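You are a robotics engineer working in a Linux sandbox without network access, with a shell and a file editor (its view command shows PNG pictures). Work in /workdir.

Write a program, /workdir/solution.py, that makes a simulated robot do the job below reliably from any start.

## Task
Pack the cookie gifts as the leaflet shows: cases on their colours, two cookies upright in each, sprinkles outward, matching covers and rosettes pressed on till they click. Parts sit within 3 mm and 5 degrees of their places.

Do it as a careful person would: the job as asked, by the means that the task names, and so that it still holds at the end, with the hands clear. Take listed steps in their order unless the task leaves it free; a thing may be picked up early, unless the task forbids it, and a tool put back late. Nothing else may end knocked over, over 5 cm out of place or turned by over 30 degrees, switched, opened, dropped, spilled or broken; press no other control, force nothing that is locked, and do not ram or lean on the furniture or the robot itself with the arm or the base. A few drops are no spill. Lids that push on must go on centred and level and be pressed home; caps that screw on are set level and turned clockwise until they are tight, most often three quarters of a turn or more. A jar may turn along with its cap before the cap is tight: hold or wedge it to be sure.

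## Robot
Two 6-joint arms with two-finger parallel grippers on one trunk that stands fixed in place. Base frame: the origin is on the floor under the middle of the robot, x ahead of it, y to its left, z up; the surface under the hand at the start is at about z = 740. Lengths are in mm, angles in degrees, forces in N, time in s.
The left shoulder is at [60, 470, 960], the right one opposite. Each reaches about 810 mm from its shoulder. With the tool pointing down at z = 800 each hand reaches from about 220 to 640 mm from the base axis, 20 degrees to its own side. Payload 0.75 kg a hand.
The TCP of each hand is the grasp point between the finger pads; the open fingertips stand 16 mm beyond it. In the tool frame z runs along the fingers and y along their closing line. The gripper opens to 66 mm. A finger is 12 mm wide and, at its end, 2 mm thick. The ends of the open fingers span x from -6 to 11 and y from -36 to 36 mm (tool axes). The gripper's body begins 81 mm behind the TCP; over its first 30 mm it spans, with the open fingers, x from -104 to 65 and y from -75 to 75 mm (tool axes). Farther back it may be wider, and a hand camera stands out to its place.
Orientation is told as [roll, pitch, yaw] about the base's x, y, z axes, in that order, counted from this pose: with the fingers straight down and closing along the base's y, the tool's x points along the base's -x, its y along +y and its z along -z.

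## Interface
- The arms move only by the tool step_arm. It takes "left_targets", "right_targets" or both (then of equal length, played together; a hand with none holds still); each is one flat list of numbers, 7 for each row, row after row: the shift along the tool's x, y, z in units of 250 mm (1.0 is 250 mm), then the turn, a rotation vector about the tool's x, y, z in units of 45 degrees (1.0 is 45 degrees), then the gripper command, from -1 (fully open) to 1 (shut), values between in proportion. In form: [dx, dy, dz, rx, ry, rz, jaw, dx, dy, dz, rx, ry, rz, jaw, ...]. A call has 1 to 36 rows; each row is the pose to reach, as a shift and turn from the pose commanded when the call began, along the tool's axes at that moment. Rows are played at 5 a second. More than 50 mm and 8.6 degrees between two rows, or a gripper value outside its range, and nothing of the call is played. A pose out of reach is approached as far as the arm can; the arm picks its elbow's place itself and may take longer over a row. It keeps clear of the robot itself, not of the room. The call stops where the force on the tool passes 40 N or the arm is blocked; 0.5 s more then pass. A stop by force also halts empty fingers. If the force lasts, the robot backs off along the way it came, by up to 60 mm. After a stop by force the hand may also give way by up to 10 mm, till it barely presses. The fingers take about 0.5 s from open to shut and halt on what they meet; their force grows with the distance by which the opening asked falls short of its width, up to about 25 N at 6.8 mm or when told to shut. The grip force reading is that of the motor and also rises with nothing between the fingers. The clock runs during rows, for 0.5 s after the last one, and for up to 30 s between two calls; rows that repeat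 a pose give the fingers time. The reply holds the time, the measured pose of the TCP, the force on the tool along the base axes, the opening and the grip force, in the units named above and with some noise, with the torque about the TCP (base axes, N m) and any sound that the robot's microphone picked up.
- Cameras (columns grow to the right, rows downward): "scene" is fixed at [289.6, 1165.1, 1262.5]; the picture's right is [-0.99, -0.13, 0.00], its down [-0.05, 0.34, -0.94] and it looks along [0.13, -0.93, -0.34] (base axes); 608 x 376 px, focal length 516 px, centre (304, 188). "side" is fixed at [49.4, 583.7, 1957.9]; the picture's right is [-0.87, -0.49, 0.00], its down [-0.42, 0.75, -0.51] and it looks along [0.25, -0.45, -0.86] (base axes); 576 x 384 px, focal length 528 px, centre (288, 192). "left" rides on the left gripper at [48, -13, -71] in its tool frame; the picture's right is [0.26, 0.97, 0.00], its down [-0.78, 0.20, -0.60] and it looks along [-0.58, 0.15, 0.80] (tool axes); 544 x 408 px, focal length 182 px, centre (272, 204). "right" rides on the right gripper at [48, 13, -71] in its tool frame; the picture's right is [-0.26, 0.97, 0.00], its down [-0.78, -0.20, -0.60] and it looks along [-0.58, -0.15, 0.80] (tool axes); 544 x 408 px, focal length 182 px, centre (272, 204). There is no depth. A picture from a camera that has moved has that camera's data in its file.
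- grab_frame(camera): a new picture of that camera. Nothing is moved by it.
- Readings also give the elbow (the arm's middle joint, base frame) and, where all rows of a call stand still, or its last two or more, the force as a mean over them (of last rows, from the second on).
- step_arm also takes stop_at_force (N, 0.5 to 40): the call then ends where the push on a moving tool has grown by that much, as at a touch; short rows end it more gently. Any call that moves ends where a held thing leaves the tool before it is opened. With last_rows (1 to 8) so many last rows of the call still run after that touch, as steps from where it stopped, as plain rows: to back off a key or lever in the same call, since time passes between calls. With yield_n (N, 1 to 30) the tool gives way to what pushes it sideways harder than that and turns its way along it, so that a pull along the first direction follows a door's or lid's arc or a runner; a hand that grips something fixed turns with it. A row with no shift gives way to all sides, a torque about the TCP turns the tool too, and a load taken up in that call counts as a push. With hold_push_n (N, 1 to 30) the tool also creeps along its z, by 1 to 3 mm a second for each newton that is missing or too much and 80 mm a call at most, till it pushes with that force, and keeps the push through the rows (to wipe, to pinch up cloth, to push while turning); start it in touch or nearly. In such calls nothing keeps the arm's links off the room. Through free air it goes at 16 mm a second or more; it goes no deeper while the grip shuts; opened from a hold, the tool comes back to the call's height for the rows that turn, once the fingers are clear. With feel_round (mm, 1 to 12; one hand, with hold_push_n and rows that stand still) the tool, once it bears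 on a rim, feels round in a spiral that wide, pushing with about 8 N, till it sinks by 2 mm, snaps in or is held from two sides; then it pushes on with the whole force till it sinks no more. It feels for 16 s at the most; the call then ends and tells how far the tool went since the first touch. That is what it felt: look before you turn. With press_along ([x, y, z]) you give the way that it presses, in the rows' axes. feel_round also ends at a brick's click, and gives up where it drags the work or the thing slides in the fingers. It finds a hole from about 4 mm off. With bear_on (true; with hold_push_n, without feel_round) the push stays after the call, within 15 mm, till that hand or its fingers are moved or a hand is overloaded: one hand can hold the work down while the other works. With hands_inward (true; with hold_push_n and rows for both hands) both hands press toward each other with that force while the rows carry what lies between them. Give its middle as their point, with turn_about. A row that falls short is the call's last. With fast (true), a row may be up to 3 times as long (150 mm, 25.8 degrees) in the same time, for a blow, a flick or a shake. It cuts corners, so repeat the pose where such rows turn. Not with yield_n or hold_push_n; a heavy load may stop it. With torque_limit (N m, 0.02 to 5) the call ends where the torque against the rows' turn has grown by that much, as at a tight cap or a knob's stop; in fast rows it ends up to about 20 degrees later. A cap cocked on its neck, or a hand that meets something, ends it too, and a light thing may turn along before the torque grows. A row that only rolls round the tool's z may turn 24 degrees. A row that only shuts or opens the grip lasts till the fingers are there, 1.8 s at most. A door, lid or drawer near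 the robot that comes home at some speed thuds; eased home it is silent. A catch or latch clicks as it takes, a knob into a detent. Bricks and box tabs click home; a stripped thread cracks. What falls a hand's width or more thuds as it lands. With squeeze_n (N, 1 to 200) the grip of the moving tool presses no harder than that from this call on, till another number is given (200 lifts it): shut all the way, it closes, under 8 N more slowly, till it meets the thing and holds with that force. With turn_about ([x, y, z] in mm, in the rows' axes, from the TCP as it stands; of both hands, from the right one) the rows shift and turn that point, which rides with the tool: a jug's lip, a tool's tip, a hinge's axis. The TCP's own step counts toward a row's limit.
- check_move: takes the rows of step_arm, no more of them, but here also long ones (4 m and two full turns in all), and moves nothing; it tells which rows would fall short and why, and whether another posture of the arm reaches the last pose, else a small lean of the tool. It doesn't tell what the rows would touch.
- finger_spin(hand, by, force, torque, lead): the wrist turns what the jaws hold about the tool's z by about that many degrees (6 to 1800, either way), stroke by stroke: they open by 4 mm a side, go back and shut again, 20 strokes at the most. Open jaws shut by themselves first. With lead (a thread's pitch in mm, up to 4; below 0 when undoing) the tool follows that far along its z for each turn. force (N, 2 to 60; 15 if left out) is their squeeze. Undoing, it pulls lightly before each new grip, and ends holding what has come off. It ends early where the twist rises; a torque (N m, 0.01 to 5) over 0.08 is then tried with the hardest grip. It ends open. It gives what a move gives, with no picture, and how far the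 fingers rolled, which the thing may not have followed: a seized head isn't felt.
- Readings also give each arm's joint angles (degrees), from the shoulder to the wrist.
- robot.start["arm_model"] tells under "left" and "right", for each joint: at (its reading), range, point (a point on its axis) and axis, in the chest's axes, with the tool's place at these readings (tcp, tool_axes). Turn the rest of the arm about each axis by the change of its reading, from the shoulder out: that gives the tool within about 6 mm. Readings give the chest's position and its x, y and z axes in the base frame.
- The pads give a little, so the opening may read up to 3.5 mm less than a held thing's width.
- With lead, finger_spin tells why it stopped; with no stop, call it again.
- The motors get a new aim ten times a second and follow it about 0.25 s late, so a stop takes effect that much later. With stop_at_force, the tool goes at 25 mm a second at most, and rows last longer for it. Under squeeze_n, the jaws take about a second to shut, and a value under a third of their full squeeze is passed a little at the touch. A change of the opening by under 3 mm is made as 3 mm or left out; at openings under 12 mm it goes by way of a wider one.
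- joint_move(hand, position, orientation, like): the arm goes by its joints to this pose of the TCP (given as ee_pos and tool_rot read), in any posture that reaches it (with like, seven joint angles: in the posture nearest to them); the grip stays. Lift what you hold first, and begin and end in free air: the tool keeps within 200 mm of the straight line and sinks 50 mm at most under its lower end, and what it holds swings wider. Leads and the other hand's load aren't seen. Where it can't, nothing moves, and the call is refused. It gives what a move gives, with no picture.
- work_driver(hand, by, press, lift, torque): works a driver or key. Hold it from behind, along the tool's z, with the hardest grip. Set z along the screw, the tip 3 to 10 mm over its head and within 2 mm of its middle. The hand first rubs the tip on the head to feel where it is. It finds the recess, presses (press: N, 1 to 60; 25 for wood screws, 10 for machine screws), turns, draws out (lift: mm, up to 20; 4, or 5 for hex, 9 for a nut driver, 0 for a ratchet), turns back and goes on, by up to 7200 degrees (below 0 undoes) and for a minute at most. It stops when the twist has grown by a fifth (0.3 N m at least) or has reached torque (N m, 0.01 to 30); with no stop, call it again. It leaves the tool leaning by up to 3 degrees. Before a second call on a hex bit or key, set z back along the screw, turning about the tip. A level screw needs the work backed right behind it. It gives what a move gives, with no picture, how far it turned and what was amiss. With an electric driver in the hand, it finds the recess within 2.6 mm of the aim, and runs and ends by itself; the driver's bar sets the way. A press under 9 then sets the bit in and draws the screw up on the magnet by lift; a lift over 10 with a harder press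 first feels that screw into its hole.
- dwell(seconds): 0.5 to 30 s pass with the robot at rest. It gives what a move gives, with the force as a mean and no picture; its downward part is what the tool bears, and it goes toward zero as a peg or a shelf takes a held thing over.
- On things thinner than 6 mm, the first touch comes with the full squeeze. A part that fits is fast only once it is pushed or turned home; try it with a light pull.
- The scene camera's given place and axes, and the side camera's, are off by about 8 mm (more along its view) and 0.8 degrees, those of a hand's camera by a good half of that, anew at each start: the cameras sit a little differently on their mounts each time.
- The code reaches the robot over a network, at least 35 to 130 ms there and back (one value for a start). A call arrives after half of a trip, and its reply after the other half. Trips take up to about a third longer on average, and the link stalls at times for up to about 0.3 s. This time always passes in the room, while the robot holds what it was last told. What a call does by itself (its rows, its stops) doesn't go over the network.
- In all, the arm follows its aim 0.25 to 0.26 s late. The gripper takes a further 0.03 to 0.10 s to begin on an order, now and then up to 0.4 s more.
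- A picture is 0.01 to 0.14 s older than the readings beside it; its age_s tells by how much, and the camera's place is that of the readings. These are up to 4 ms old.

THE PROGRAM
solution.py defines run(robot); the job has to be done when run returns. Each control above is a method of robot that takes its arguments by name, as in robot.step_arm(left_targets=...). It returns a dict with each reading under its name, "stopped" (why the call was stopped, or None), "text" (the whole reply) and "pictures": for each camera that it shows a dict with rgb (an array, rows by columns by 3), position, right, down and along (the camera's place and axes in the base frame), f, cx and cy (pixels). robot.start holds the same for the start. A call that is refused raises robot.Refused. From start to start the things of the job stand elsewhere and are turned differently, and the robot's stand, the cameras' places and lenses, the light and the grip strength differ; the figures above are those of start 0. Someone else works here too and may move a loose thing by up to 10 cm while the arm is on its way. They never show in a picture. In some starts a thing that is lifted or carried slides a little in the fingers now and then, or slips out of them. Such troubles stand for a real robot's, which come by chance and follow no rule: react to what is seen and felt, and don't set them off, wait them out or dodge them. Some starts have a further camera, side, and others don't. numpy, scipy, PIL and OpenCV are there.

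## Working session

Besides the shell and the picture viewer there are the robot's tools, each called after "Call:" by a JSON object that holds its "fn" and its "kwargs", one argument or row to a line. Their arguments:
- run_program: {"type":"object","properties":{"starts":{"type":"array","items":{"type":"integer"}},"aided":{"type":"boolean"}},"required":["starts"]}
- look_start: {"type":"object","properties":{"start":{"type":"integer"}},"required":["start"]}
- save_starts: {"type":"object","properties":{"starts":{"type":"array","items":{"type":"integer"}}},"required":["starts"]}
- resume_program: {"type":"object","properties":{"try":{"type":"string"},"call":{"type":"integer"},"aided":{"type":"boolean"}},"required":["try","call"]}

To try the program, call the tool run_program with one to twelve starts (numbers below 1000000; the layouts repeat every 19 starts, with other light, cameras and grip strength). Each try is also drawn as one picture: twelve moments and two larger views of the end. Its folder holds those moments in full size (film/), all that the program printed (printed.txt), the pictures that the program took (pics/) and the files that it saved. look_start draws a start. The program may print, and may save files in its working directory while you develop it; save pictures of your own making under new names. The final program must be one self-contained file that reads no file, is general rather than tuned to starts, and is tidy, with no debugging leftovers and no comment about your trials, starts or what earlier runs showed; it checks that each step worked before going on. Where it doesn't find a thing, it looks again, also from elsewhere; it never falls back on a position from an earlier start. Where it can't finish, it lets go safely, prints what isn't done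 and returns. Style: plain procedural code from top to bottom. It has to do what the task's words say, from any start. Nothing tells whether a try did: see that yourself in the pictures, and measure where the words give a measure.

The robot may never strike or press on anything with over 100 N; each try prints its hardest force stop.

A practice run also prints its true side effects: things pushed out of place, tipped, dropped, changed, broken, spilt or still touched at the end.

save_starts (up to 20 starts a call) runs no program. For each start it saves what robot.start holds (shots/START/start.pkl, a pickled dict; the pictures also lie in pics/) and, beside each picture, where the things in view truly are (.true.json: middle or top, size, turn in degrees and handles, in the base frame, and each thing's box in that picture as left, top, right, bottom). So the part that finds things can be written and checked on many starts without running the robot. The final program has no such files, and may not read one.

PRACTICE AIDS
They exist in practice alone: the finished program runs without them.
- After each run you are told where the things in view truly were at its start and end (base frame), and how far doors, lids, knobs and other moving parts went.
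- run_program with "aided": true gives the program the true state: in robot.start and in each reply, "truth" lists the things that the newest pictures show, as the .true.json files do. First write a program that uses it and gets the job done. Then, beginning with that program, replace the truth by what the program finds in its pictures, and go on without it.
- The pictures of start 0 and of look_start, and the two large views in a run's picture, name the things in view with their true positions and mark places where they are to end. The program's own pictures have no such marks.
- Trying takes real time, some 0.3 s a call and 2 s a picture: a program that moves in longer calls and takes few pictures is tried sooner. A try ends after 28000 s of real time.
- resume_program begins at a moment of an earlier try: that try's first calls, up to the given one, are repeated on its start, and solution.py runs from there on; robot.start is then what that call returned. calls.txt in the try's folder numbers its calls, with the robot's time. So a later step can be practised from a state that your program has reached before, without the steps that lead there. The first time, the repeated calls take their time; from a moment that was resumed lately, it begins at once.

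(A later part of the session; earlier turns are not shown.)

```bash
cd /workdir && cat src/g_*.py src/j_*.py
```

```text
# ---------------------------------------------------------------- moving clear of things

HIGH_Z = 880.0                                      # an empty hand at this height passes over everything


def box_points(low, high, spacing):
    """Points on the surface of a box."""
    axes = [np.linspace(a, b, int((b - a) / spacing) + 2) for a, b in zip(low, high)]
    points = np.stack(np.meshgrid(*axes), -1).reshape(-1, 3)
    return points[np.any((points == low) | (points == high), 1)]


def finger_points(width):
    depths = np.array([0, 4, 8, 13, 19, 26, 34, 44, 56, 70, 83])[:, None, None] / 83
    rings = FINGER_HULL[:4] * (1 - depths) + FINGER_HULL[4:8] * depths
    points = np.concatenate([rings, (rings + rings[:, [1, 3, 0, 2]]) / 2]).reshape(-1, 3) + (0, width / 2, 0)
    return np.concatenate([points, points * (1, -1, 1)])


HAND_BODY = np.concatenate([box_points((-104, -75, -111), (65, 75, -81), 18),
                            box_points((30, -35, -100), (68, 35, -58), 18),
                            box_points((-104, -75, -200), (75, 75, -112), 40)])


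def bulk(thing):
    return box_points(thing["shape"]["low"], thing["shape"]["high"], 12)


def distance_to(points, things):
    """How near the points come to any of the things."""
    least = 1000.0
    for thing in things:
        local = carry(inv(thing["pose"]), points)
        local = local[norm(local - np.clip(local, thing["shape"]["low"], thing["shape"]["high"])) < 50]
        if len(local):
            solids = thing["shape"]["solids"]
            least = min(least, (solids[..., :3] @ local.T + solids[..., 3:]).max(1).min())
    return least


def room_for_body(T):
    """How far the gripper's body stays from the board, the things and the leaflet behind the board."""
    points = carry(T, HAND_BODY)
    x, y, z = carry(inv(THINGS["board"]["pose"]), points).T
    leaflet = np.maximum(BOARD_SIZE[0] / 2 + 60 + 0.45 * z - x, abs(y) - 260)
    return min(z.min(), leaflet.min(), distance_to(points, others()))


def room_for_hand(T, width, obstacles):
    """How far the hand stays from the obstacles; the fingertips may come right down to the board."""
    fingers = carry(T, finger_points(width))
    floor = min(distance_to(fingers, of_kind("board")), fingers[:, 2].min() - TABLE_Z)
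    return min(distance_to(fingers, obstacles), floor + 5.5, room_for_body(T) - 8)


def leaning(x, y, z, yaw, lean=0.0, toward=0.0):
    """A tool pose whose fingers point down and by lean toward the given bearing."""
    return pose((x, y, z), carry(spin(z=toward), (0, -lean, 0))) @ spin(z=yaw) @ DOWN


def raised(hand, T, z):
    """The pose at no less than this height, drawn toward the shoulder as far as the arm's reach demands."""
    T = shift(z=max(z - T[2, 3], 0)) @ T
    d = wrist_of(T) - SHOULDER[hand]
    excess = norm(d[:2]) - np.sqrt(REACH ** 2 - d[2] ** 2)
    return shift(*(-max(excess, 0) * unit(d[:2]))) @ T


def park(hand):
    load = load_of(hand)
    travel(hand, leaning(260, SIDE[hand] * 490, 860 if load else 1000, 0), load)


def passes(hand, goals, load):
    """Whether hand and load clear everything between the first of these poses and the last."""
    points = np.concatenate([finger_points(ARM[hand]["width"]), carry(load["held"], bulk(load))])
    start, end = (inverse(hand, T) - ARM[hand]["offset"] for T in goals)
    for q in [start] + path_to(hand, start, end, 15):
        T = forward(hand, q + ARM[hand]["offset"])
        spots = carry(T, points)
        if spots[:, 2].min() < BOARD_Z + 12 or distance_to(spots, others(load)) < 16 or room_for_body(T) < 15:
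            return False
    return True


def travel(hand, goal, load=None):
    """Moves to a pose over everything, once the other hand is away. A load is carried as low as may be."""
    other = HANDS[1 - HANDS.index(hand)]
    if SIDE[other] * tool_pose(other)[1, 3] < 400 and SIDE[hand] * goal[1, 3] < 400:
        park(other)
    ends = tool_pose(hand), goal
    far, turned = apart(*ends)
    if far < 25 and turned < 15:
        return move(hand, goal, stride=12)
    z = HIGH_Z
    if load:
        z = next((z for z in np.arange(min(T[2, 3] for T in ends), 940, 10)
                  if passes(hand, [raised(hand, T, z) for T in ends], load)), 940)
    return move(hand, *[raised(hand, T, z) for T in ends if T[2, 3] < z - 2], goal, stride=28 if load else 38)


# ---------------------------------------------------------------- choosing how to take a thing

# The height of the fingertips over a thing's underside, the opening on the way there, and its width.
GRIP_Z = {"case": 11.5, "cookie": 39.0, "disc": 1.0, "cover": 20.0, "rosette": 7.0, "stand": 13.0}
OPENING = {"case": 66.0, "cookie": 20.0, "disc": 66.0, "cover": 66.0, "rosette": 52.0, "stand": 38.0}
WIDTH = {"case": 50.8, "cookie": 8.3, "disc": 55.0, "cover": 51.2, "rosette": 34.0, "stand": 18.5}
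ROUND = ("rosette", "disc")
STEP_BACK = 55.0                                    # from a grasp to where the hand looks at it
SHOVE_GAP = 8.0                                     # between the fingers and a case that they are about to shove
LAST_RESORT = 150.0                                 # the extra cost of a grasp that a case may slip from


def grasp_at(z, turn, lean, roll=0.0, x=0.0, y=0.0):
    """The tool in a thing's frame: turned about the vertical, leaning about its closing line, rolled across it."""
    rise = 6.5 * abs(np.sin(np.radians(lean))) + 22 * abs(np.sin(np.radians(roll)))
    return shift(x, y, z + rise) @ spin(z=turn) @ spin(x=roll) @ spin(y=lean) @ DOWN @ inv(TIPS)


def true_grasps(kind):
    """Grasps with the pads flat on the thing, and what each costs. A disc is taken slantwise, to be stood up."""
    if kind == "disc":
        return [(abs(lean - 40) + 0.05 * turn, grasp_at(GRIP_Z[kind], turn, way * lean, x=-0.1 * lean))
                for turn, way in ((0, 1), (180, -1)) for lean in range(32, 57, 4)]
    turns = range(0, 360, 45 if kind == "rosette" else 180)
    return [(abs(lean), grasp_at(GRIP_Z[kind], turn, lean)) for turn in turns for lean in range(-28, 29, 4)]


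def rough_grasps(kind):
    """Grasps that reach farther; the thing turns to the pads as they close."""
    if kind == "rosette":
        return [(abs(lean), grasp_at(GRIP_Z[kind], turn, lean))
                for turn in range(0, 360, 15) for lean in range(-44, 45, 4)]
    if kind == "disc":
        return [(abs(lean) + 4 * z, grasp_at(z, turn, lean))
                for z in (1, 4.5) for turn in range(0, 360, 18) for lean in range(-52, 53, 4)]
    grasps = []
    for skew, roll in itertools.product((0, -9, 9, -18, 18), (0, -8, 8, -14, 14, -20, 20, -26, 26)):
        slant = abs(skew) + abs(roll)
        if slant < 27 and (kind == "cover" or abs(roll) < 9):
            cost = 1.2 * abs(skew) + 2 * abs(roll) + LAST_RESORT * (kind == "case" and slant > 9)
            for z, turn, x in itertools.product((5, 12) if kind == "case" else (16,), (0, 180), (0, -14, 14)):
                y = 0.04 * roll * np.cos(np.radians(turn))
                grasps += [(cost + z + 0.5 * abs(x) + abs(lean), grasp_at(z, turn + skew, lean, roll, x, y))
                           for lean in range(-48, 49, 6)]
    return grasps


def effort(hand, T):
    """What it costs to work at a pose and a step back from it: the straighter the arm, the less exact it is."""
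    if not (reachable(hand, T) and reachable(hand, T @ shift(z=-STEP_BACK))):
        return np.inf
    return 0.6 * max(norm(wrist_of(T) - SHOULDER[hand]) - 560, 0)


def plan_placing(thing, place, targets):
    """The cheapest way (cost, hand, grasp, target's number) to take a thing from a place straight to a target."""
    ways = []
    for hand in HANDS:
        for cost, grasp in true_grasps(thing["kind"]):
            cost += effort(hand, place @ grasp)
            for k, target in enumerate(targets) if cost < np.inf else ():
                roll = inverse(hand, place @ grasp)[5] - inverse(hand, target @ grasp)[5]
                ways.append((cost + effort(hand, target @ grasp) + 0.02 * abs(roll), hand, grasp, k))
    obstacles = [t for t in others(thing) if t["name"] != thing["base"]]
    for cost, hand, grasp, k in sorted((w for w in ways if w[0] < np.inf), key=lambda w: w[0])[:80]:
        if room_for_hand(place @ grasp, OPENING[thing["kind"]], obstacles) > 3 and room_for_body(targets[k] @ grasp) > 6:
            return cost, hand, grasp, k
    return np.inf, None, None, None


def free_spots(thing, keep_clear):
    """Level poses on the board with some room around them, and how much; the nearest first."""
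    board, around, spots = THINGS["board"]["pose"], others(thing), []
    turns = [t for t in sorted(range(-180, 180, 30), key=abs) if wrap(t, thing["shape"]["period"]) == t]
    for x, y in itertools.product(np.arange(-125, 60, 15), np.arange(-400, 401, 20)):
        spot = carry(board, (x, y, 0))
        spots.append((norm(spot[:2] - thing["pose"][:2, 3]) + 0.5 * x, tuple(spot)))
    for _, spot in sorted(spots):
        if distance_to(np.add([spot], (0, 0, 8)), around + keep_clear) > 30:
            for turn in turns:
                place = level(*spot, yaw_of(thing["pose"]) + turn)
                if on_board(thing, place, 3):
                    points = carry(place, bulk(thing))
                    yield place, min(distance_to(points, around), distance_to(points, keep_clear) - 12)


def squared(thing, held):
    """The thing's pose in the tool's frame once it has turned and moved to lie flat between the pads."""
    middle = carry(held, (0, 0, GRIP_Z[thing["kind"]]))
    turn = np.cross(held[:3, 1], (0, np.sign(held[1, 1]), 0)) * (thing["kind"] not in ROUND)
    return pose(middle * (1, 0, 1), unit(turn) * np.degrees(np.arcsin(norm(turn)))) @ shift(*-middle) @ held


def cheapest_grasps(thing, grasps, opening):
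    """A few ways (cost, hand, grasp) for each hand that have room; other ones after a try that failed."""
    ways, skip = [], thing["tries"] % 4
    for hand in HANDS:
        costs = sorted(((cost + effort(hand, thing["pose"] @ grasp), hand, grasp) for cost, grasp in grasps),
                       key=lambda way: way[0])
        roomy = (way for way in costs
                 if way[0] < np.inf and room_for_hand(thing["pose"] @ way[2], opening, others(thing)) > 2)
        ways += list(itertools.islice(roomy, 5 + skip))[-5:]
    return sorted(ways, key=lambda way: way[0])


def plan_fetching(thing, ways, targets, keep_clear):
    """One of the ways (hand, grasp, spot) to take a thing to a free spot from which it can go to a target."""
    spots = list(free_spots(thing, keep_clear))
    for limit, gap, goals in ((20, 24, targets), (35, 16, targets), (50, 12, targets), (1000, 12, [])):
        for spot in (place for place, room in spots if room > gap):
            for cost, hand, grasp in ways:
                T = spot @ inv(squared(thing, inv(grasp)))
                if (cost - ways[0][0] + effort(hand, T) < limit
                        and room_for_hand(T, OPENING[thing["kind"]], others(thing)) > 5):
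                    if not goals or plan_placing(thing, spot, goals)[0] < limit + 10:
                        return hand, grasp, spot
                    break
    raise Trouble(f"there is no way to fetch the {thing['name']}")


def touches_behind(case, turn):
    """Places for the shut fingers just off the middle of the case's side that faces -y, once turned so."""
    side, touches = footprint(case, spin(z=-turn))[:, 1].min(), []
    for yaw, lean in itertools.product(range(0, 360, 15), range(-52, 53, 4)):
        touch = grasp_at(4, yaw, lean)
        points = carry(touch, finger_points(0))
        points = points[points[:, 2] < CASE_TOP + 4]
        front = points[points[:, 1] > points[:, 1].max() - 1.5].mean(0)
        touches.append((abs(lean) + 0.2 * abs(wrap(yaw, 90)),
                        spin(z=turn) @ shift(-front[0], side - front[1] - SHOVE_GAP) @ touch))
    return touches


def awkwardness(case, place):
    """What it would cost to take a case that has come to lie about there."""
    grasps, costs = rough_grasps("case"), []
    for turn in (-8, 8):
        ways = cheapest_grasps(dict(case, pose=place @ spin(z=turn)), grasps, OPENING["case"])
        costs.append(ways[0][0] if ways else 2 * LAST_RESORT)
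    return np.mean(costs) + 0.5 * min(norm(place[:3, 3] - shoulder) for shoulder in SHOULDER.values())


def plan_shoving(case):
    """A way (hand, touch, stroke) to shove a case, square to one of its sides, to a better place; or None."""
    best, plan = awkwardness(case, case["pose"]) - 10, None
    for turn in range(0, 360, 90):
        push = (case["pose"] @ spin(z=turn))[:3, 1]
        ways = cheapest_grasps(case, touches_behind(case, turn), 0)
        for length in (25, 50, 75, 100):
            place, stroke = shift(*(length * push)) @ case["pose"], (length + SHOVE_GAP) * push
            ends = [shift(*stroke) @ case["pose"] @ touch for _, _, touch in ways]
            ways = [way for way, T in zip(ways, ends)
                    if effort(way[1], T) < np.inf and room_for_hand(T, 0, others(case)) > 2]
            if not ways or not on_board(case, place, -10) or distance_to(carry(place, bulk(case)), others(case)) < 12:
                break
            cost = awkwardness(case, place)
            if cost < best:
                best, plan = cost, (*ways[0][1:], stroke)
    return plan


# ---------------------------------------------------------------- drawing the stand within reach of both hands

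def crowding(route, thing):
    """By how much the stand, along this route, comes nearer to a thing than is safe."""
    body = box_points((-145, -42, 5), (145, 42, 15), 24)
    safe = min(18, distance_to(carry(route[0], body), [thing]) - 3)
    return max(safe - distance_to(np.concatenate([carry(T, body) for T in route]), [thing]), 0)


def in_the_way(route):
    return [t for t in of_kind(*LOOSE) if not t["base"] and crowding(route, t) > 0]


def stand_route(goal, slack):
    """Poses along which the stand slides to the goal (x, y, yaw), past the racks and past as much else as may be."""
    stand, routes = THINGS["stand"], []
    start = np.r_[stand["pose"][:2, 3], yaw_of(stand["pose"])]
    end = np.r_[goal[:2], start[2] + wrap(goal[2] - start[2])]
    if norm((end - start)[:2]) < slack[0] and abs(end[2] - start[2]) < slack[1]:
        return []
    for along, aside, turned in itertools.product((0, 0.5, 1), (0, -45, 45, -90, 90), (0, 0.5, 1)):
        corner = start + (end - start) * (along, 0, turned) + (0, aside, 0)
        legs = [np.linspace(a, b, int(norm((b - a) * (1, 1, 2.5)) / 15) + 2)
                for a, b in ((start, corner), (corner, end))]
        route = [level(x, y, BOARD_Z, yaw) for x, y, yaw in np.concatenate([legs[0], legs[1][1:]])]
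        cost = len(route) + 10 * sum(crowding(route, t) for t in of_kind("rack"))
        routes.append((cost + 15 * len(in_the_way(route)), len(routes), route))
    return min(routes)[2]


def handles():
    """Where the stand can be held, as (thing, grasp): by a wall between its empty pockets, else by a gift."""
    stand = THINGS["stand"]
    gifts = [t for t in family(stand) if t["kind"] == "cover"] or [t for t in family(stand) if t["kind"] == "case"]
    if gifts:
        return [(gift, grasp) for gift in gifts for _, grasp in true_grasps(gift["kind"])]
    return [(stand, grasp_at(GRIP_Z["stand"], turn, lean, x=x))
            for x, turn, lean in itertools.product((-46, 46), (-90, 90), range(-30, 31, 5))]


def slide_stand(route):
    """Slides the stand along the route, as far as one hand can."""
    stand, ways = THINGS["stand"], []
    for hand, (handle, grasp) in itertools.product(HANDS, handles()):
        hold = inv(stand["pose"]) @ handle["pose"] @ grasp
        costs = np.array([effort(hand, T @ hold) for T in route] + [np.inf])
        count = int(np.argmax(costs > 18))
        cost = 180 - tilt_of(grasp) + 0.2 * abs(hold[0, 3]) + costs[:count].max(initial=0) - 100 * count
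        ways.append((cost, len(ways), hand, handle, grasp, hold, count))
    for _, _, hand, handle, grasp, hold, count in sorted(ways):
        if count > 1 and all(room_for_body(T @ hold) > 8 for T in route[:count]):
            say('SLIDE', hand, handle['name'], 'lean %.0f' % (180 - tilt_of(grasp)), count, len(route))  #dbg
            if not grip(hand, handle, grasp):
                raise Trouble(f"the fingers missed the {handle['name']}")
            stand.update(held=inv(tool_pose(hand)) @ stand["pose"], hand=hand)
            path = [shift(z=stand["pose"][2, 3] - BOARD_Z - 2) @ T @ inv(stand["held"]) for T in route[1:count]]
            move(hand, *path, stride=20, free=False)
            move(hand, shift(*(path[-1] - tool_pose(hand))[:2, 3]) @ path[-1], stride=20, free=False)
            say('slid', untwist(inv(route[count - 1]) @ tool_pose(hand) @ stand['held']).round(1)); truth(handle, stand)  #dbg
            return leave_on_board(hand, stand, RELEASE[handle["kind"]])
    raise Trouble("the stand is out of reach")


def move_stand(goal, slack):
    """Slides the stand to within slack (mm, degrees) of the goal, after taking aside what lies in its way."""
    for _ in range(12):
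        route = stand_route(goal, slack)
        if not route:
            return
        blocking = in_the_way(route)
        say('ROUTE', len(route), [t['name'] for t in blocking])  #dbg
        if blocking:
            thing = min(blocking, key=lambda t: t["pose"][0, 3])
            sites = sites_for("case", thing["colour"]) if thing["kind"] == "case" else []
            with counted(thing):
                fetch(thing, [route[-1] @ seat for _, seat in sites], [dict(THINGS["stand"], pose=T) for T in route])
        else:
            slide_stand(route)
    raise Trouble("the stand does not come along")


def bring_stand():
    """Draws the stand to the middle of the board's front, where both hands reach all pockets."""
    yaw = yaw_of(THINGS["stand"]["pose"])
    move_stand(np.array([THINGS["board"]["pose"][0, 3] - BOARD_SIZE[0] / 2 + 50, 0, yaw + wrap(90 - yaw, 180)]), (22, 9))


# ---------------------------------------------------------------- the job

PARTS = ("case", "cookie", "cookie", "cover", "rosette")    # of each gift, in the leaflet's order
GIFT_ORDER = ("pink", "teal", "red")                        # the middle gift is packed last


def gift(colour):
    """The parts of this gift that are in place."""
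    return [t for case in of_kind("case") if case["colour"] == colour and case["base"] for t in family(case)]


def sites_for(kind, colour):
    """The sites (base, seat) for a part of this gift."""
    if kind == "case":
        return [(THINGS["stand"], level(POCKET_X[colour], 0, POCKET_FLOOR, turn)) for turn in (0, 180)]
    case = THINGS[colour + " case"]
    if kind == "cookie":
        return vacant_slots(case)
    if kind == "cover":
        return [(case, level(0, 0, CASE_LEDGE, turn)) for turn in (0, 180)]
    return [(THINGS[colour + " cover"], level(0, 0, COVER_TOP, turn)) for turn in range(0, 360, 45)]


def spares(kind, colour):
    return [t for t in of_kind(kind) if t["colour"] in (None, colour) and root_of(t)["kind"] != "stand"]


def choose(kind, colour, sites):
    """The part to take next: one that has come to lie on something, else the one that is easiest to place."""
    targets = [base["pose"] @ seat for base, seat in sites]

    def cost(thing):
        stray = not thing["base"] and thing["pose"][2, 3] > BOARD_Z + 3
        stock = len(family(root_of(thing))) if colour == GIFT_ORDER[-1] else 0
        return min(plan_placing(thing, thing["pose"], targets)[0], 200) - 30 * stock - 200 * stray + 80 * thing["tries"]

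    if not spares(kind, colour):
        raise Trouble(f"there is no {kind} for the {colour} gift")
    return min(spares(kind, colour), key=cost)


def stand_up(disc):
    """Stands a fallen cookie in any slot that a slanting hand reaches, from where it can be taken by its faces."""
    lose(disc)
    find_lost()
    if disc["kind"] == "disc":
        sites = vacant_slots(*of_kind("rack"), *(case for case in of_kind("case") if case["base"]))
        deliver(disc, [(base, seat @ spin(z=turn) @ inv(LYING)) for base, seat in sites for turn in (0, 180)])
        lose(disc)
        find_lost()


def add_part(colour):
    """Adds the next part to a gift."""
    bring_stand()
    kind = PARTS[len(gift(colour))]
    sites = sites_for(kind, colour)
    if kind == "cookie":
        sites = [min(sites, key=lambda site: (site[0]["pose"] @ site[1])[0, 3])]    # far slots suit fallen cookies
        for disc in of_kind("disc")[:1]:
            if disc["tries"] < 2 or not spares(kind, colour):
                with counted(disc):
                    stand_up(disc)
    thing = choose(kind, colour, sites)
    with counted(thing):
        if kind == "cookie":
            find_sprinkles("left" if thing["pose"][1, 3] > 0 else "right", thing)
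        deliver(thing, sites)


def pack(colour, count):
    """Sees to it that a gift has more than count parts."""
    while len(gift(colour)) <= count:
        add_part(colour)


def persist(step, *arguments):
    """Carries out a step, with new tries when it goes wrong. Tells whether it got done."""
    for _ in range(7):
        try:
            for hand in HANDS if ROBOT["upset"] else ():
                free_hand(hand)
            find_lost()
            ROBOT["upset"] = False
            step(*arguments)
            return True
        except (Trouble, ROBOT["link"].Refused) as trouble:
            ROBOT["upset"] = True
            print(f"Trouble: {trouble}.")
            say('TROUBLE', trouble, ROBOT['heard'])  #dbg
    return False


def look_round():
    """Calibrates the robot and finds the things of the job."""
    THINGS.clear()
    views = survey()
    calibrate(views)
    find_all(views)
    if "stand" not in THINGS:
        raise Trouble("the job needs the stand")


def pack_all():
    """Packs the gifts part by part, takes up once more what was left undone, and slides the stand back."""
    stand = THINGS["stand"]
    home = np.r_[stand["pose"][:2, 3], yaw_of(stand["pose"])]
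    for _, count, colour in itertools.product(range(2), range(len(PARTS)), GIFT_ORDER):
        if len(gift(colour)) == count:
            say('=====', 3 * count + GIFT_ORDER.index(colour), PARTS[count], colour); snap(3 * count + GIFT_ORDER.index(colour))  #dbg
            persist(pack, colour, count)
    say('===== 15'); snap(15)  #dbg
    if not persist(move_stand, home, (30, 18)):
        print("Not done: the stand is not back at its place.")


def run(robot):
    start_arms(robot)
    if persist(look_round):
        pack_all()
    for hand in HANDS:
        persist(park, hand)
    for colour in COLOURS:
        lacking = PARTS[len(gift(colour)):]
        print(f"Not done: the {colour} gift lacks its {', '.join(lacking)}." if lacking else f"The {colour} gift is packed.")
```

```bash
cd /workdir && cat src/i_*.py
```

```text
# ---------------------------------------------------------------- taking and placing things

COOKIE_JAW = 6.9                                    # holds a cookie with a quarter of the force that breaks it
# Heights over its seat: a held thing clears the gifts beside it, and it is about to touch the seat's rim.
CLEAR_Z = {"case": 40.0, "cookie": 72.0, "disc": 70.0, "cover": 64.0, "rosette": 40.0}
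ENTRY_Z = {"case": 12.0, "cookie": 25.0, "disc": 19.0, "cover": 12.0, "rosette": 9.0}
RELEASE = dict(OPENING, cookie=14.0, rosette=46.0)
PUSH_AT = {"cover": (COVER_TOP, 24.0), "rosette": (15.0, 0.0)}      # height of its top, opening of the fingers
LEAST_WIDTH = {"case": 39.0, "cookie": 7.4, "disc": 46.0, "cover": 41.0, "rosette": 27.0, "stand": 14.0}
SQUEEZE = {"case": 13, "disc": 8, "cover": 17, "rosette": 22, "stand": 25}          # newtons
# How far a held thing may be off its expected pose, along and about its own axes.
HELD_SPREAD = {"case": (3, 0.3, 3, 0.15, 4, 0.4), "cookie": (3, 0.01, 0.01, 0.01, 1.5, 0.01),
               "disc": (3, 1, 3, 3, 5, 4), "cover": (3, 0.3, 3, 0.15, 4, 0.4), "rosette": (3, 0.6, 3, 0.7, 0.7, 0.7)}
PADS_GIVE = 1.0


def face(hand, thing, grasp, opening):
    """Brings the hand to a step back from its grasp."""
    if thing["kind"] == "cookie":
        set_jaw(hand, 0, squeeze_n=200)             # the gripper counts its steps from here
    set_jaw(hand, opening)
    travel(hand, thing["pose"] @ grasp @ shift(z=-STEP_BACK))


def approach(hand, thing, grasp, opening):
    """Brings the fingers to a thing, looking at it on the way. Returns by how much they miss their place."""
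    planned = thing["pose"]
    face(hand, thing, grasp, opening)
    for back in (STEP_BACK, 26):
        if back < STEP_BACK:
            move(hand, thing["pose"] @ grasp @ shift(z=-back), stride=12)
        view = look(hand)
        seen = locate_part([view], thing)
        if not seen:
            search(root_of(thing), [view])
        far, turned = apart(planned, thing["pose"])
        if far > 12 or turned > 25:
            raise Trouble(f"the {thing['name']} has moved")
        if not seen:
            face(hand, thing, grasp, opening)
    if abs(grasp[2, 1]) > 0.2:                      # rolled fingers have little room beside the thing
        settle(hand, thing["pose"] @ shift(z=14) @ grasp, TIPS[:3, 3], 1.0)
    return norm(settle(hand, thing["pose"] @ grasp, TIPS[:3, 3], 1.0))


def grip(hand, thing, grasp):
    """Closes the fingers on a thing. Tells whether they hold it."""
    if approach(hand, thing, grasp, OPENING[thing["kind"]]) > 4:
        return False
    if thing["kind"] == "cookie":
        set_jaw(hand, COOKIE_JAW)
    else:
        set_jaw(hand, 0, squeeze_n=SQUEEZE[thing["kind"]])
    say('closed', ARM[hand]['width'], ARM[hand]['grip'])  #dbg
    return holds(hand, thing)


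def holds(hand, thing):
    kind = thing["kind"]
    return ARM[hand]["grip"] > 2 and LEAST_WIDTH[kind] < ARM[hand]["width"] < 1.12 * WIDTH[kind] + 3


def squeezed(thing, width):
    """The thing's shape in the grip: cases and covers give across their width."""
    form = thing["shape"]
    if thing["kind"] not in ("case", "cover"):
        return form
    by_lip = thing["kind"] == "case" and width < CASE_LIP[1]
    scale = min((width + PADS_GIVE) / (CASE_LIP[1] if by_lip else WIDTH[thing["kind"]]), 1)
    return dict(form, points=form["points"] * (1, scale, 1), solids=form["solids"] / (1, scale, 1, 1))


def slips(thing, tool):
    """Other poses that a held thing may have slid or swung to."""
    place, grip = thing["pose"], carry(tool, TIPS[:3, 3])
    if thing["kind"] == "cookie":
        return [place @ shift(x) for x in (-2.5, 2.5)]
    return [pose(grip - (0, 0, slid), swung * tool[:3, 1]) @ shift(*-grip) @ place
            for slid in (0, 4, 8, -4) for swung in ((0,) if thing["kind"] == "rosette" else (0, -9, 9))]


def find_held(hand, thing):
    """Looks at how the thing sits in the fingers, where it can only slide and swing. Returns the view."""
    if not holds(hand, thing):
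        raise Trouble(f"the {thing['name']} is no longer in the fingers")
    view = look(hand)
    thing["pose"] = view_tool(view) @ squared(thing, thing["held"])
    if thing["kind"] == "cookie":
        form = cookie_end_shape(np.sign((inv(thing["pose"]) @ view_camera(view))[0, 3]))
    else:
        form = squeezed(thing, ARM[hand]["width"])
    model, how = dict(thing, shape=form), dict(reach=4.5, spread=HELD_SPREAD[thing["kind"]])
    fit = best_fit([view], model, [(thing["pose"], ANY_WAY)], **how)
    if fit["share"] < 0.65:
        restarts = [(place, ANY_WAY) for place in slips(thing, view_tool(view))]
        fit = max(fit, best_fit([view], model, restarts, **how), key=lambda f: f["share"] - 0.08 * (f is not fit))
    say('held', untwist(inv(thing['pose'])@fit['pose']).round(1), 'share %.2f col %.2f n %d'%(fit['share'],fit['colour'],fit['seen']), 'w', ARM[hand]['width'])  #dbg
    thing["doubts"] = thing["doubts"] + 1 if fit["share"] < 0.45 else 0
    if not thing["doubts"]:
        thing.update(pose=fit["pose"], held=inv(view_tool(view)) @ fit["pose"])
    return view


def pick(hand, thing, grasp):
    if not grip(hand, thing, grasp):
        lose(thing)
        raise Trouble(f"the fingers missed the {thing['name']}")
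    ROBOT["heard"] = ""
    thing.update(held=squared(thing, inv(tool_pose(hand)) @ thing["pose"]), base=None, hand=hand, doubts=0)
    move(hand, raised(hand, tool_pose(hand), tool_pose(hand)[2, 3] + 30), stride=8)
    find_held(hand, thing)


def let_go(hand, thing, opening):
    """Opens the fingers, draws them back and returns a view of the thing."""
    held = thing.pop("held")
    if thing["kind"] not in ("case", "cookie"):
        relax(hand)
    relocate(thing, tool_pose(hand) @ held)
    set_jaw(hand, opening)
    for _ in range(3):
        if ARM[hand]["width"] < opening - 5:        # the fingertips are caught beside the thing
            say('CAUGHT', ARM[hand]['width'])  #dbg
            set_jaw(hand, ARM[hand]["width"] - 4)
            move(hand, shift(z=3) @ tool_pose(hand), stride=3, free=False)
            set_jaw(hand, opening)
    move(hand, tool_pose(hand) @ shift(z=-STEP_BACK), stride=12)
    return look(hand)


def leave_on_board(hand, thing, opening):
    """Lets go of a thing on the board, and finds where it has come to rest."""
    view = let_go(hand, thing, opening)
    relocate(thing, level(*thing["pose"][:2, 3], BOARD_Z, yaw_of(thing["pose"])))
    thing["free"] = FLAT
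    if not locate([view], thing):
        search(thing, [view])


def set_down(hand, thing, spot):
    """Puts the held thing on a free spot; from a little higher if it may hang askew."""
    travel(hand, shift(z=18) @ spot @ inv(thing["held"]), thing)
    find_held(hand, thing)
    move(hand, shift(z=8 if thing["doubts"] else -0.5) @ spot @ inv(thing["held"]), stride=5, free=False)
    leave_on_board(hand, thing, RELEASE[thing["kind"]])


def shove(case, hand, touch, stroke):
    approach(hand, case, touch, 0)
    move(hand, shift(*stroke) @ case["pose"] @ touch, stride=8, free=False)
    case.update(held=inv(tool_pose(hand)) @ shift(*(stroke - SHOVE_GAP * unit(stroke))) @ case["pose"], hand=hand)
    leave_on_board(hand, case, 0)


def fetch(thing, targets, keep_clear):
    """Brings a thing to a free spot and returns True; a case that no safe grasp reaches is only shoved nearer."""
    ways = cheapest_grasps(thing, rough_grasps(thing["kind"]), OPENING[thing["kind"]])
    if thing["kind"] == "case" and thing["pose"][2, 3] < BOARD_Z + 4 and all(w[0] > LAST_RESORT for w in ways):
        plan = plan_shoving(thing)
        if plan:
            say('SHOVE', thing['name'], thing['pose'][:2, 3], plan[0], 'lean %.0f' % (180 - tilt_of(plan[1])), plan[2])  #dbg
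            shove(thing, *plan)
            return False
    hand, grasp, spot = plan_fetching(thing, ways, targets, keep_clear)
    say('FETCH', thing['name'], hand, 'cost %.0f lean %.0f' % (ways[0][0], 180 - tilt_of(grasp)), spot[:2, 3], round(yaw_of(spot)))  #dbg
    pick(hand, thing, grasp)
    set_down(hand, thing, spot)
    return True


def lookouts(hand, thing, base, seat):
    """Tool poses beside and over the seat; first those from which the held thing hides the least of the base."""
    form, view, ways = assembly(base), look(hand), []
    near = norm(form["points"][:, :2] - seat[:2, 3]) < 60
    for x, y in itertools.product((0, -25, 25, -50, 50), (0, -25, 25, -60, 60)):
        place = base["pose"] @ shift(x, y, CLEAR_Z[thing["kind"]]) @ seat
        T = place @ inv(thing["held"])
        if (x or y) and not over_board(place, 20):
            continue
        if reachable(hand, T) and room_for_body(T) > 8 and distance_to(carry(place, bulk(thing)), others(thing)) > 7:
            view["q"] = inverse(hand, T) - ARM[hand]["offset"]
            solids = blockers(view, others(thing, *family(base)) + [dict(thing, pose=place)])
            seen = near[outline(view, form, inv(view_camera(view)) @ base["pose"], solids)[0]].sum()
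            ways.append((0.3 * np.hypot(x, y) + effort(hand, T @ shift(z=STEP_BACK / 2)) - seen, len(ways), T))
    if not ways or room_for_body(base["pose"] @ seat @ inv(thing["held"])) < 0:
        raise Trouble(f"the {thing['name']} sits askew in the fingers")
    say('lookouts', len(ways), [round(-w[0]) for w in sorted(ways)[:3] if w[0] < 1e9])  #dbg
    return [T for _, _, T in sorted(ways)]


def off_seat(hand, thing, base, seat):
    """How the held thing lies from its seat, in the base's axes, both seen in one picture."""
    view = find_held(hand, thing)
    fitted = THINGS[base["base"]] if base["kind"] == "cover" else base
    before = untwist(inv(base["pose"] @ seat) @ thing["pose"]).round(1)  #dbg
    accept(fitted, best_fit([view], fitted, [(fitted["pose"], FLAT)], reach=2, spread=(0.3, 0.3, 0.3, 0, 0, 0.15)))
    say('  OFF', before, untwist(inv(base["pose"] @ seat) @ thing["pose"]).round(1)); truth(thing, base)  #dbg
    return untwist(shift(*-seat[:3, 3]) @ inv(base["pose"]) @ thing["pose"] @ inv(seat) @ shift(*seat[:3, 3]))


def line_up(hand, thing, base, seat):
    """Holds the thing just over the rim of its seat. Tells whether that worked."""
    for _ in range(4):
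        goal = shift(z=ENTRY_Z[thing["kind"]]) @ base["pose"] @ seat @ inv(thing["held"])
        settle(hand, goal, thing["held"][:3, 3])
        off = off_seat(hand, thing, base, seat)
        if thing["doubts"] > 1 and thing["kind"] != "cookie":
            raise Trouble(f"the {thing['name']} sits askew in the fingers")
        if norm(off[:2]) < 0.7 and abs(off[5]) < 1.2 and abs(off[4]) < 2:
            break
    return norm(off[:2]) < 2.5 and norm(off[3:]) < 4


def clicked():
    return "click" in ROBOT["heard"] or "snap" in ROBOT["heard"]


def press_home(hand, goal, most=32):
    """Presses straight down, ever harder up to so many newtons, until the catch clicks."""
    with contextlib.suppress(Trouble):              # a stop by force ends the pressing
        move(hand, goal, stride=4, free=False)
        aim = inverse(hand, ARM[hand]["aim"])
        levers = np.degrees(numeric_jacobian(lambda q: forward(hand, q)[2:3, 3], ARM[hand]["q"])[1][0]) / 1000
        for force in range(4, most + 1, 4):
            if clicked() or (force > 8 and tool_pose(hand)[2, 3] > goal[2, 3] + 6):
                break
            play(hand, [aim - SOFTNESS * levers * (force - 2), aim - SOFTNESS * levers * force])
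            say('press', force, (tool_pose(hand)[:3, 3] - goal[:3, 3]).round(1), ROBOT['heard'])  #dbg
    return clicked()


def lower(hand, thing, base, seat):
    """Lowers the held thing into its seat. Tells whether it went in."""
    kind = thing["kind"]
    goal = base["pose"] @ seat @ inv(thing["held"])
    move(hand, shift(z=CLEAR_Z[kind]) @ goal, shift(z=ENTRY_Z[kind] + 8) @ goal, stride=15)
    if not line_up(hand, thing, base, seat):
        return False
    goal = shift(*(base["pose"] @ seat - tool_pose(hand) @ thing["held"])[:3, 3]) @ tool_pose(hand)
    if kind in PUSH_AT and press_home(hand, goal, SQUEEZE[kind] + 7):
        return True
    if kind not in PUSH_AT:
        low = carry(inv(base["pose"]) @ goal, finger_points(ARM[hand]["width"]))[:, 2].min()
        spare = np.clip(STAND_TOP + 0.5 - low, -0.5, 3) if kind == "case" else -0.5
        say('spare', spare)  #dbg
        move(hand, shift(z=spare) @ goal, stride=4, free=False)
    off = off_seat(hand, thing, base, seat)
    if kind == "case":
        return off[2] < spare + 2.5 and abs(off[4]) < 3 and norm(off[:2]) < 3
    return off[2] < 5.5 and abs(off[4]) < 5 and norm(off[:2]) < 3 if kind in PUSH_AT else off[2] < 8


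def push_home(hand, thing):
    """Presses a cover or rosette that sits loose on its seat with the fingertips, from above."""
    height, opening = PUSH_AT[thing["kind"]]
    goals = [thing["pose"] @ level(0, 0, height, turn) @ spin(y=lean) @ shift(np.clip(-lean / 3, -6, 6)) @ DOWN @ inv(TIPS)
             for lean in sorted(range(-30, 31, 3), key=abs) for turn in (90, -90, 0, 180)]
    goal = next((T for T in goals if effort(hand, T) < 20 and room_for_body(T) > 6), None)
    if goal is not None:
        set_jaw(hand, opening)
        move(hand, shift(z=30) @ goal, stride=15)
        settle(hand, shift(z=5) @ goal, carry(inv(goal) @ thing["pose"], (0, 0, height)), 1.0)
        press_home(hand, goal)
        move(hand, shift(z=30) @ tool_pose(hand), stride=10, free=False)
    return clicked()


def leave_seated(hand, thing, base, seat):
    """Lets go of a thing in its seat, and checks that it stays there."""
    loose = thing["kind"] in PUSH_AT and not clicked()
    thing.update(base=None if loose else base["name"], free=FLAT)
    view = let_go(hand, thing, RELEASE[thing["kind"]])
    thing.update(pose=base["pose"] @ seat, base=base["name"])
    fit = best_fit([view], thing, [(thing["pose"], ANY_WAY)], reach=4, spread=(3, 3, 3, 4, 4, 4))
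    far, turned = apart(thing["pose"], fit["pose"])
    say('PLACED', thing['name'], untwist(inv(thing["pose"]) @ fit["pose"]).round(1), 'share %.2f col %.2f n %d'%(fit['share'],fit['colour'],fit['seen'])); truth(thing, base)  #dbg
    if thing["kind"] in ("case", "cookie") and (fit["share"] < 0.4 or fit["score"] < 0.95 or far > 4.5 or turned > 7):
        lose(thing)
        raise Trouble(f"the {thing['name']} does not sit right")
    locate_part([view], thing)
    if loose:
        thing["base"] = None
        if not push_home(hand, thing):
            lose(thing)
            raise Trouble(f"the {thing['name']} does not click")
        thing["base"] = base["name"]


def try_seat(hand, thing, base, seat):
    """Leaves the held thing in its seat, or else lifts it clear again. Tells whether it went in."""
    if lower(hand, thing, base, seat):
        leave_seated(hand, thing, base, seat)
        return True
    say('NOT HOME'); truth(thing, base)  #dbg
    clear = (base["pose"] @ seat @ inv(thing["held"]))[2, 3] + CLEAR_Z[thing["kind"]]
    move(hand, raised(hand, tool_pose(hand), clear), stride=8, free=False)
    return False


def insert(hand, thing, base, seat):
    """Brings the held thing to its seat, with a few tries from different sides; at first it waits for a clear view."""
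    planned = base["pose"]
    for lookout, least in zip(itertools.cycle(lookouts(hand, thing, base, seat)), (CLEAR, CLEAR, 0, 0, 0)):
        travel(hand, lookout, thing)
        view = find_held(hand, thing)
        seen = locate_part([view], base)
        if not seen:
            search(root_of(base), [view])
        if apart(planned, base["pose"])[0] > 25:
            raise Trouble(f"the {base['name']} has moved")
        if seen > least and try_seat(hand, thing, base, seat):
            return
    raise Trouble(f"the {thing['name']} does not go into its place")


def put_on(hand, cover, case, seat):
    """Puts the held cover on. As it hides the case, the hand goes by its last look, unless the stand has moved."""
    stand = THINGS["stand"]
    known, lookout = stand["pose"], lookouts(hand, cover, case, seat)[0]
    travel(hand, lookout, cover)
    fit = best_fit([find_held(hand, cover)], stand, [(known, FLAT)], reach=4)
    say('still', untwist(inv(known) @ fit['pose']).round(1), 'share %.2f col %.2f n %d'%(fit['share'],fit['colour'],fit['seen']))  #dbg
    if fit["score"] < CLEAR or apart(known, fit["pose"])[0] > 5:
        search(stand)
        if apart(known, stand["pose"])[0] > 8 or apart(known, stand["pose"])[1] > 2:
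            raise Trouble("the stand has moved")
        relocate(stand, known)
        travel(hand, lookout, cover)
    if not try_seat(hand, cover, case, seat):
        raise Trouble(f"the {cover['name']} does not go on")


def lean_of(view, cookie):
    """Whether a cookie leans inward (-1), outward (1) or not (0): its bright top then lies over a dark gap."""
    def bright(y):
        spots = np.array([(x, y + dy, 50) for x in range(-12, 13) for dy in (-0.5, 0.5)])
        green = face_colours(view, cookie["pose"], spots, [])[1][1]
        return np.median(green) if len(green) else np.nan

    say('leans', cookie['name'], '%.2f %.2f' % (bright(-7.5) / bright(0), bright(6.5) / bright(-3.5)))  #dbg
    return -1 if bright(-7.5) > 1.4 * bright(0) else int(bright(6.5) > 1.1 * bright(-3.5))


def straighten(cookie):
    """Sets a cookie upright in its slot: the fingertips come down well apart beside its top, and close on it."""
    ways = cheapest_grasps(cookie, true_grasps("cookie"), OPENING["cookie"])
    if not ways:
        raise Trouble(f"the {cookie['name']} is out of reach")
    _, hand, grasp = ways[0]
    say('STRAIGHTEN', cookie['name'], hand, 'lean %.0f' % (180 - tilt_of(grasp)))  #dbg
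    approach(hand, cookie, shift(z=9) @ grasp, 34)
    set_jaw(hand, 16)
    move(hand, cookie["pose"] @ grasp, stride=3)
    set_jaw(hand, COOKIE_JAW)
    felt = holds(hand, cookie)
    say('closed', ARM[hand]['width'], ARM[hand]['grip'])  #dbg
    set_jaw(hand, RELEASE["cookie"])
    move(hand, tool_pose(hand) @ shift(z=-STEP_BACK), stride=12)
    if not felt:
        lose(cookie)
        raise Trouble(f"the {cookie['name']} is not in its slot")


def view_gift(hand, case, placing):
    """Finds a gift from a step behind the tool pose for its cover, with the camera right over its middle."""
    planned, T = case["pose"], placing @ shift(z=-STEP_BACK)
    aside = (inv(planned) @ T @ ARM[hand]["mount"])[1, 3]
    set_jaw(hand, OPEN)
    travel(hand, raised(hand, shift(*(-aside * planned[:3, 1])) @ T, 0))
    view = look(hand)
    if not locate_part([view], case):
        search(root_of(case), [view])
    if apart(planned, case["pose"])[0] > 12:
        raise Trouble(f"the {case['name']} has moved")
    return view


def inspect(hand, case, placing):
    """Sees to it that a gift is ready for its cover, and that this hand knows just where it is."""
    for tries_left in range(3, -1, -1):
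        view, cookies = view_gift(hand, case, placing), family(case)[1:]
        leans = [lean_of(view, cookie) for cookie in cookies]
        if not any(leans):
            return
        if not tries_left or leans.count(-1) > 1:   # two that lean together leave no room for a finger
            print(f"Not done: a cookie in the {case['name']} seems to lean.")
            return
        straighten(cookies[leans.index(-1 if -1 in leans else 1)])


def specks_on(hand, cookie, side):
    """Looks at the cookie's face on this side of its y. Returns how speckled it is."""
    planned = cookie["pose"]
    spot, heading = carry(planned, (0, 40 * side, 0)), yaw_of(planned) - 90 * side
    goals = [raised(hand, leaning(*spot[:2], HIGH_Z, heading + turn), 0) for turn in (0, -30, 30, -60, 60, -90, 90)]
    travel(hand, next((T for T in goals if reachable(hand, T)), goals[0]))
    set_jaw(hand, OPEN)
    view = look(hand)
    if not locate_part([view], cookie):
        search(root_of(cookie), [view])
    if cookie["kind"] != "cookie" or apart(planned, cookie["pose"])[0] > 20:
        raise Trouble(f"the {cookie['name']} has moved")
    face = np.array([(x, 3.5 * side, z) for x in range(-18, 19) for z in range(35, 49) if np.hypot(x, z - 27) < 22])
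    specks = speckled(face_colours(view, cookie["pose"], face, others(cookie))[1])
    say('sprinkles', side, '%.2f' % specks)  #dbg
    return specks


def find_sprinkles(hand, cookie):
    """Turns the cookie's frame, if need be, so that its sprinkles are on its +y side."""
    ahead = specks_on(hand, cookie, 1)
    if ahead < SPRINKLED and specks_on(hand, cookie, -1) > ahead + SPRINKLED / 3:
        cookie["pose"] = cookie["pose"] @ spin(z=180)


def deliver(thing, sites):
    """Brings a thing to one of the sites (base, seat), by way of a free spot if it lies awkwardly."""
    ready = thing["kind"] not in LOOSE
    for _ in range(5):
        targets = [base["pose"] @ seat for base, seat in sites]
        cost, hand, grasp, k = plan_placing(thing, thing["pose"], targets)
        if hand and (ready or (cost < 45 and thing["free"] == FLAT)):
            say('DELIVER', thing['name'], hand, 'lean %.0f cost %.0f' % (180 - tilt_of(grasp), cost))  #dbg
            if thing["kind"] == "cover":
                inspect(hand, sites[k][0], targets[k] @ grasp)
            pick(hand, thing, grasp)
            return (put_on if thing["kind"] == "cover" else insert)(hand, thing, *sites[k])
        if ready:
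            break
        ready = fetch(thing, targets, [])
    raise Trouble(f"the {thing['name']} is out of reach")


def lay_aside(hand, thing):
    """Sets the held thing down on the nearest free spot."""
    for spot, room in free_spots(thing, []):
        T = spot @ inv(thing["held"])
        if room > 15 and effort(hand, T) < 20 and room_for_hand(T, OPENING[thing["kind"]], others(thing)) > 5:
            return set_down(hand, thing, spot)
    raise Trouble(f"there is no room for the {thing['name']}")


def put_back(hand, cookie):
    """Puts the held cookie back into a rack, or else aside."""
    sites = [(rack, seat @ spin(z=turn)) for rack, seat in vacant_slots(*of_kind("rack")) for turn in (0, 180)]
    costs = [effort(hand, rack["pose"] @ seat @ inv(cookie["held"])) for rack, seat in sites]
    if cookie["tries"] > 3 or min(costs, default=np.inf) == np.inf:
        return lay_aside(hand, cookie)
    with counted(cookie):
        insert(hand, cookie, *sites[np.argmin(costs)])


def unload(hand, thing):
    """Gets rid of the held thing, or notes that it is gone."""
    if thing["kind"] == "stand":
        leave_on_board(hand, thing, OPEN if ARM[hand]["width"] > 30 else RELEASE["stand"])
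    elif not holds(hand, thing):
        thing["pose"] = tool_pose(hand) @ thing.pop("held")
        say('DROPPED', thing['name'], thing['pose'][:3, 3])  #dbg
        lose(thing)
    elif thing["kind"] == "cookie":
        put_back(hand, thing)
    else:
        lay_aside(hand, thing)


def free_hand(hand):
    """Gets a hand empty and up after a step went wrong."""
    if load_of(hand):
        unload(hand, load_of(hand))
    if tool_pose(hand)[2, 3] < HIGH_Z - 5:
        set_jaw(hand, ARM[hand]["width"] + 12)
        move(hand, raised(hand, tool_pose(hand), HIGH_Z), stride=15, free=False)
```

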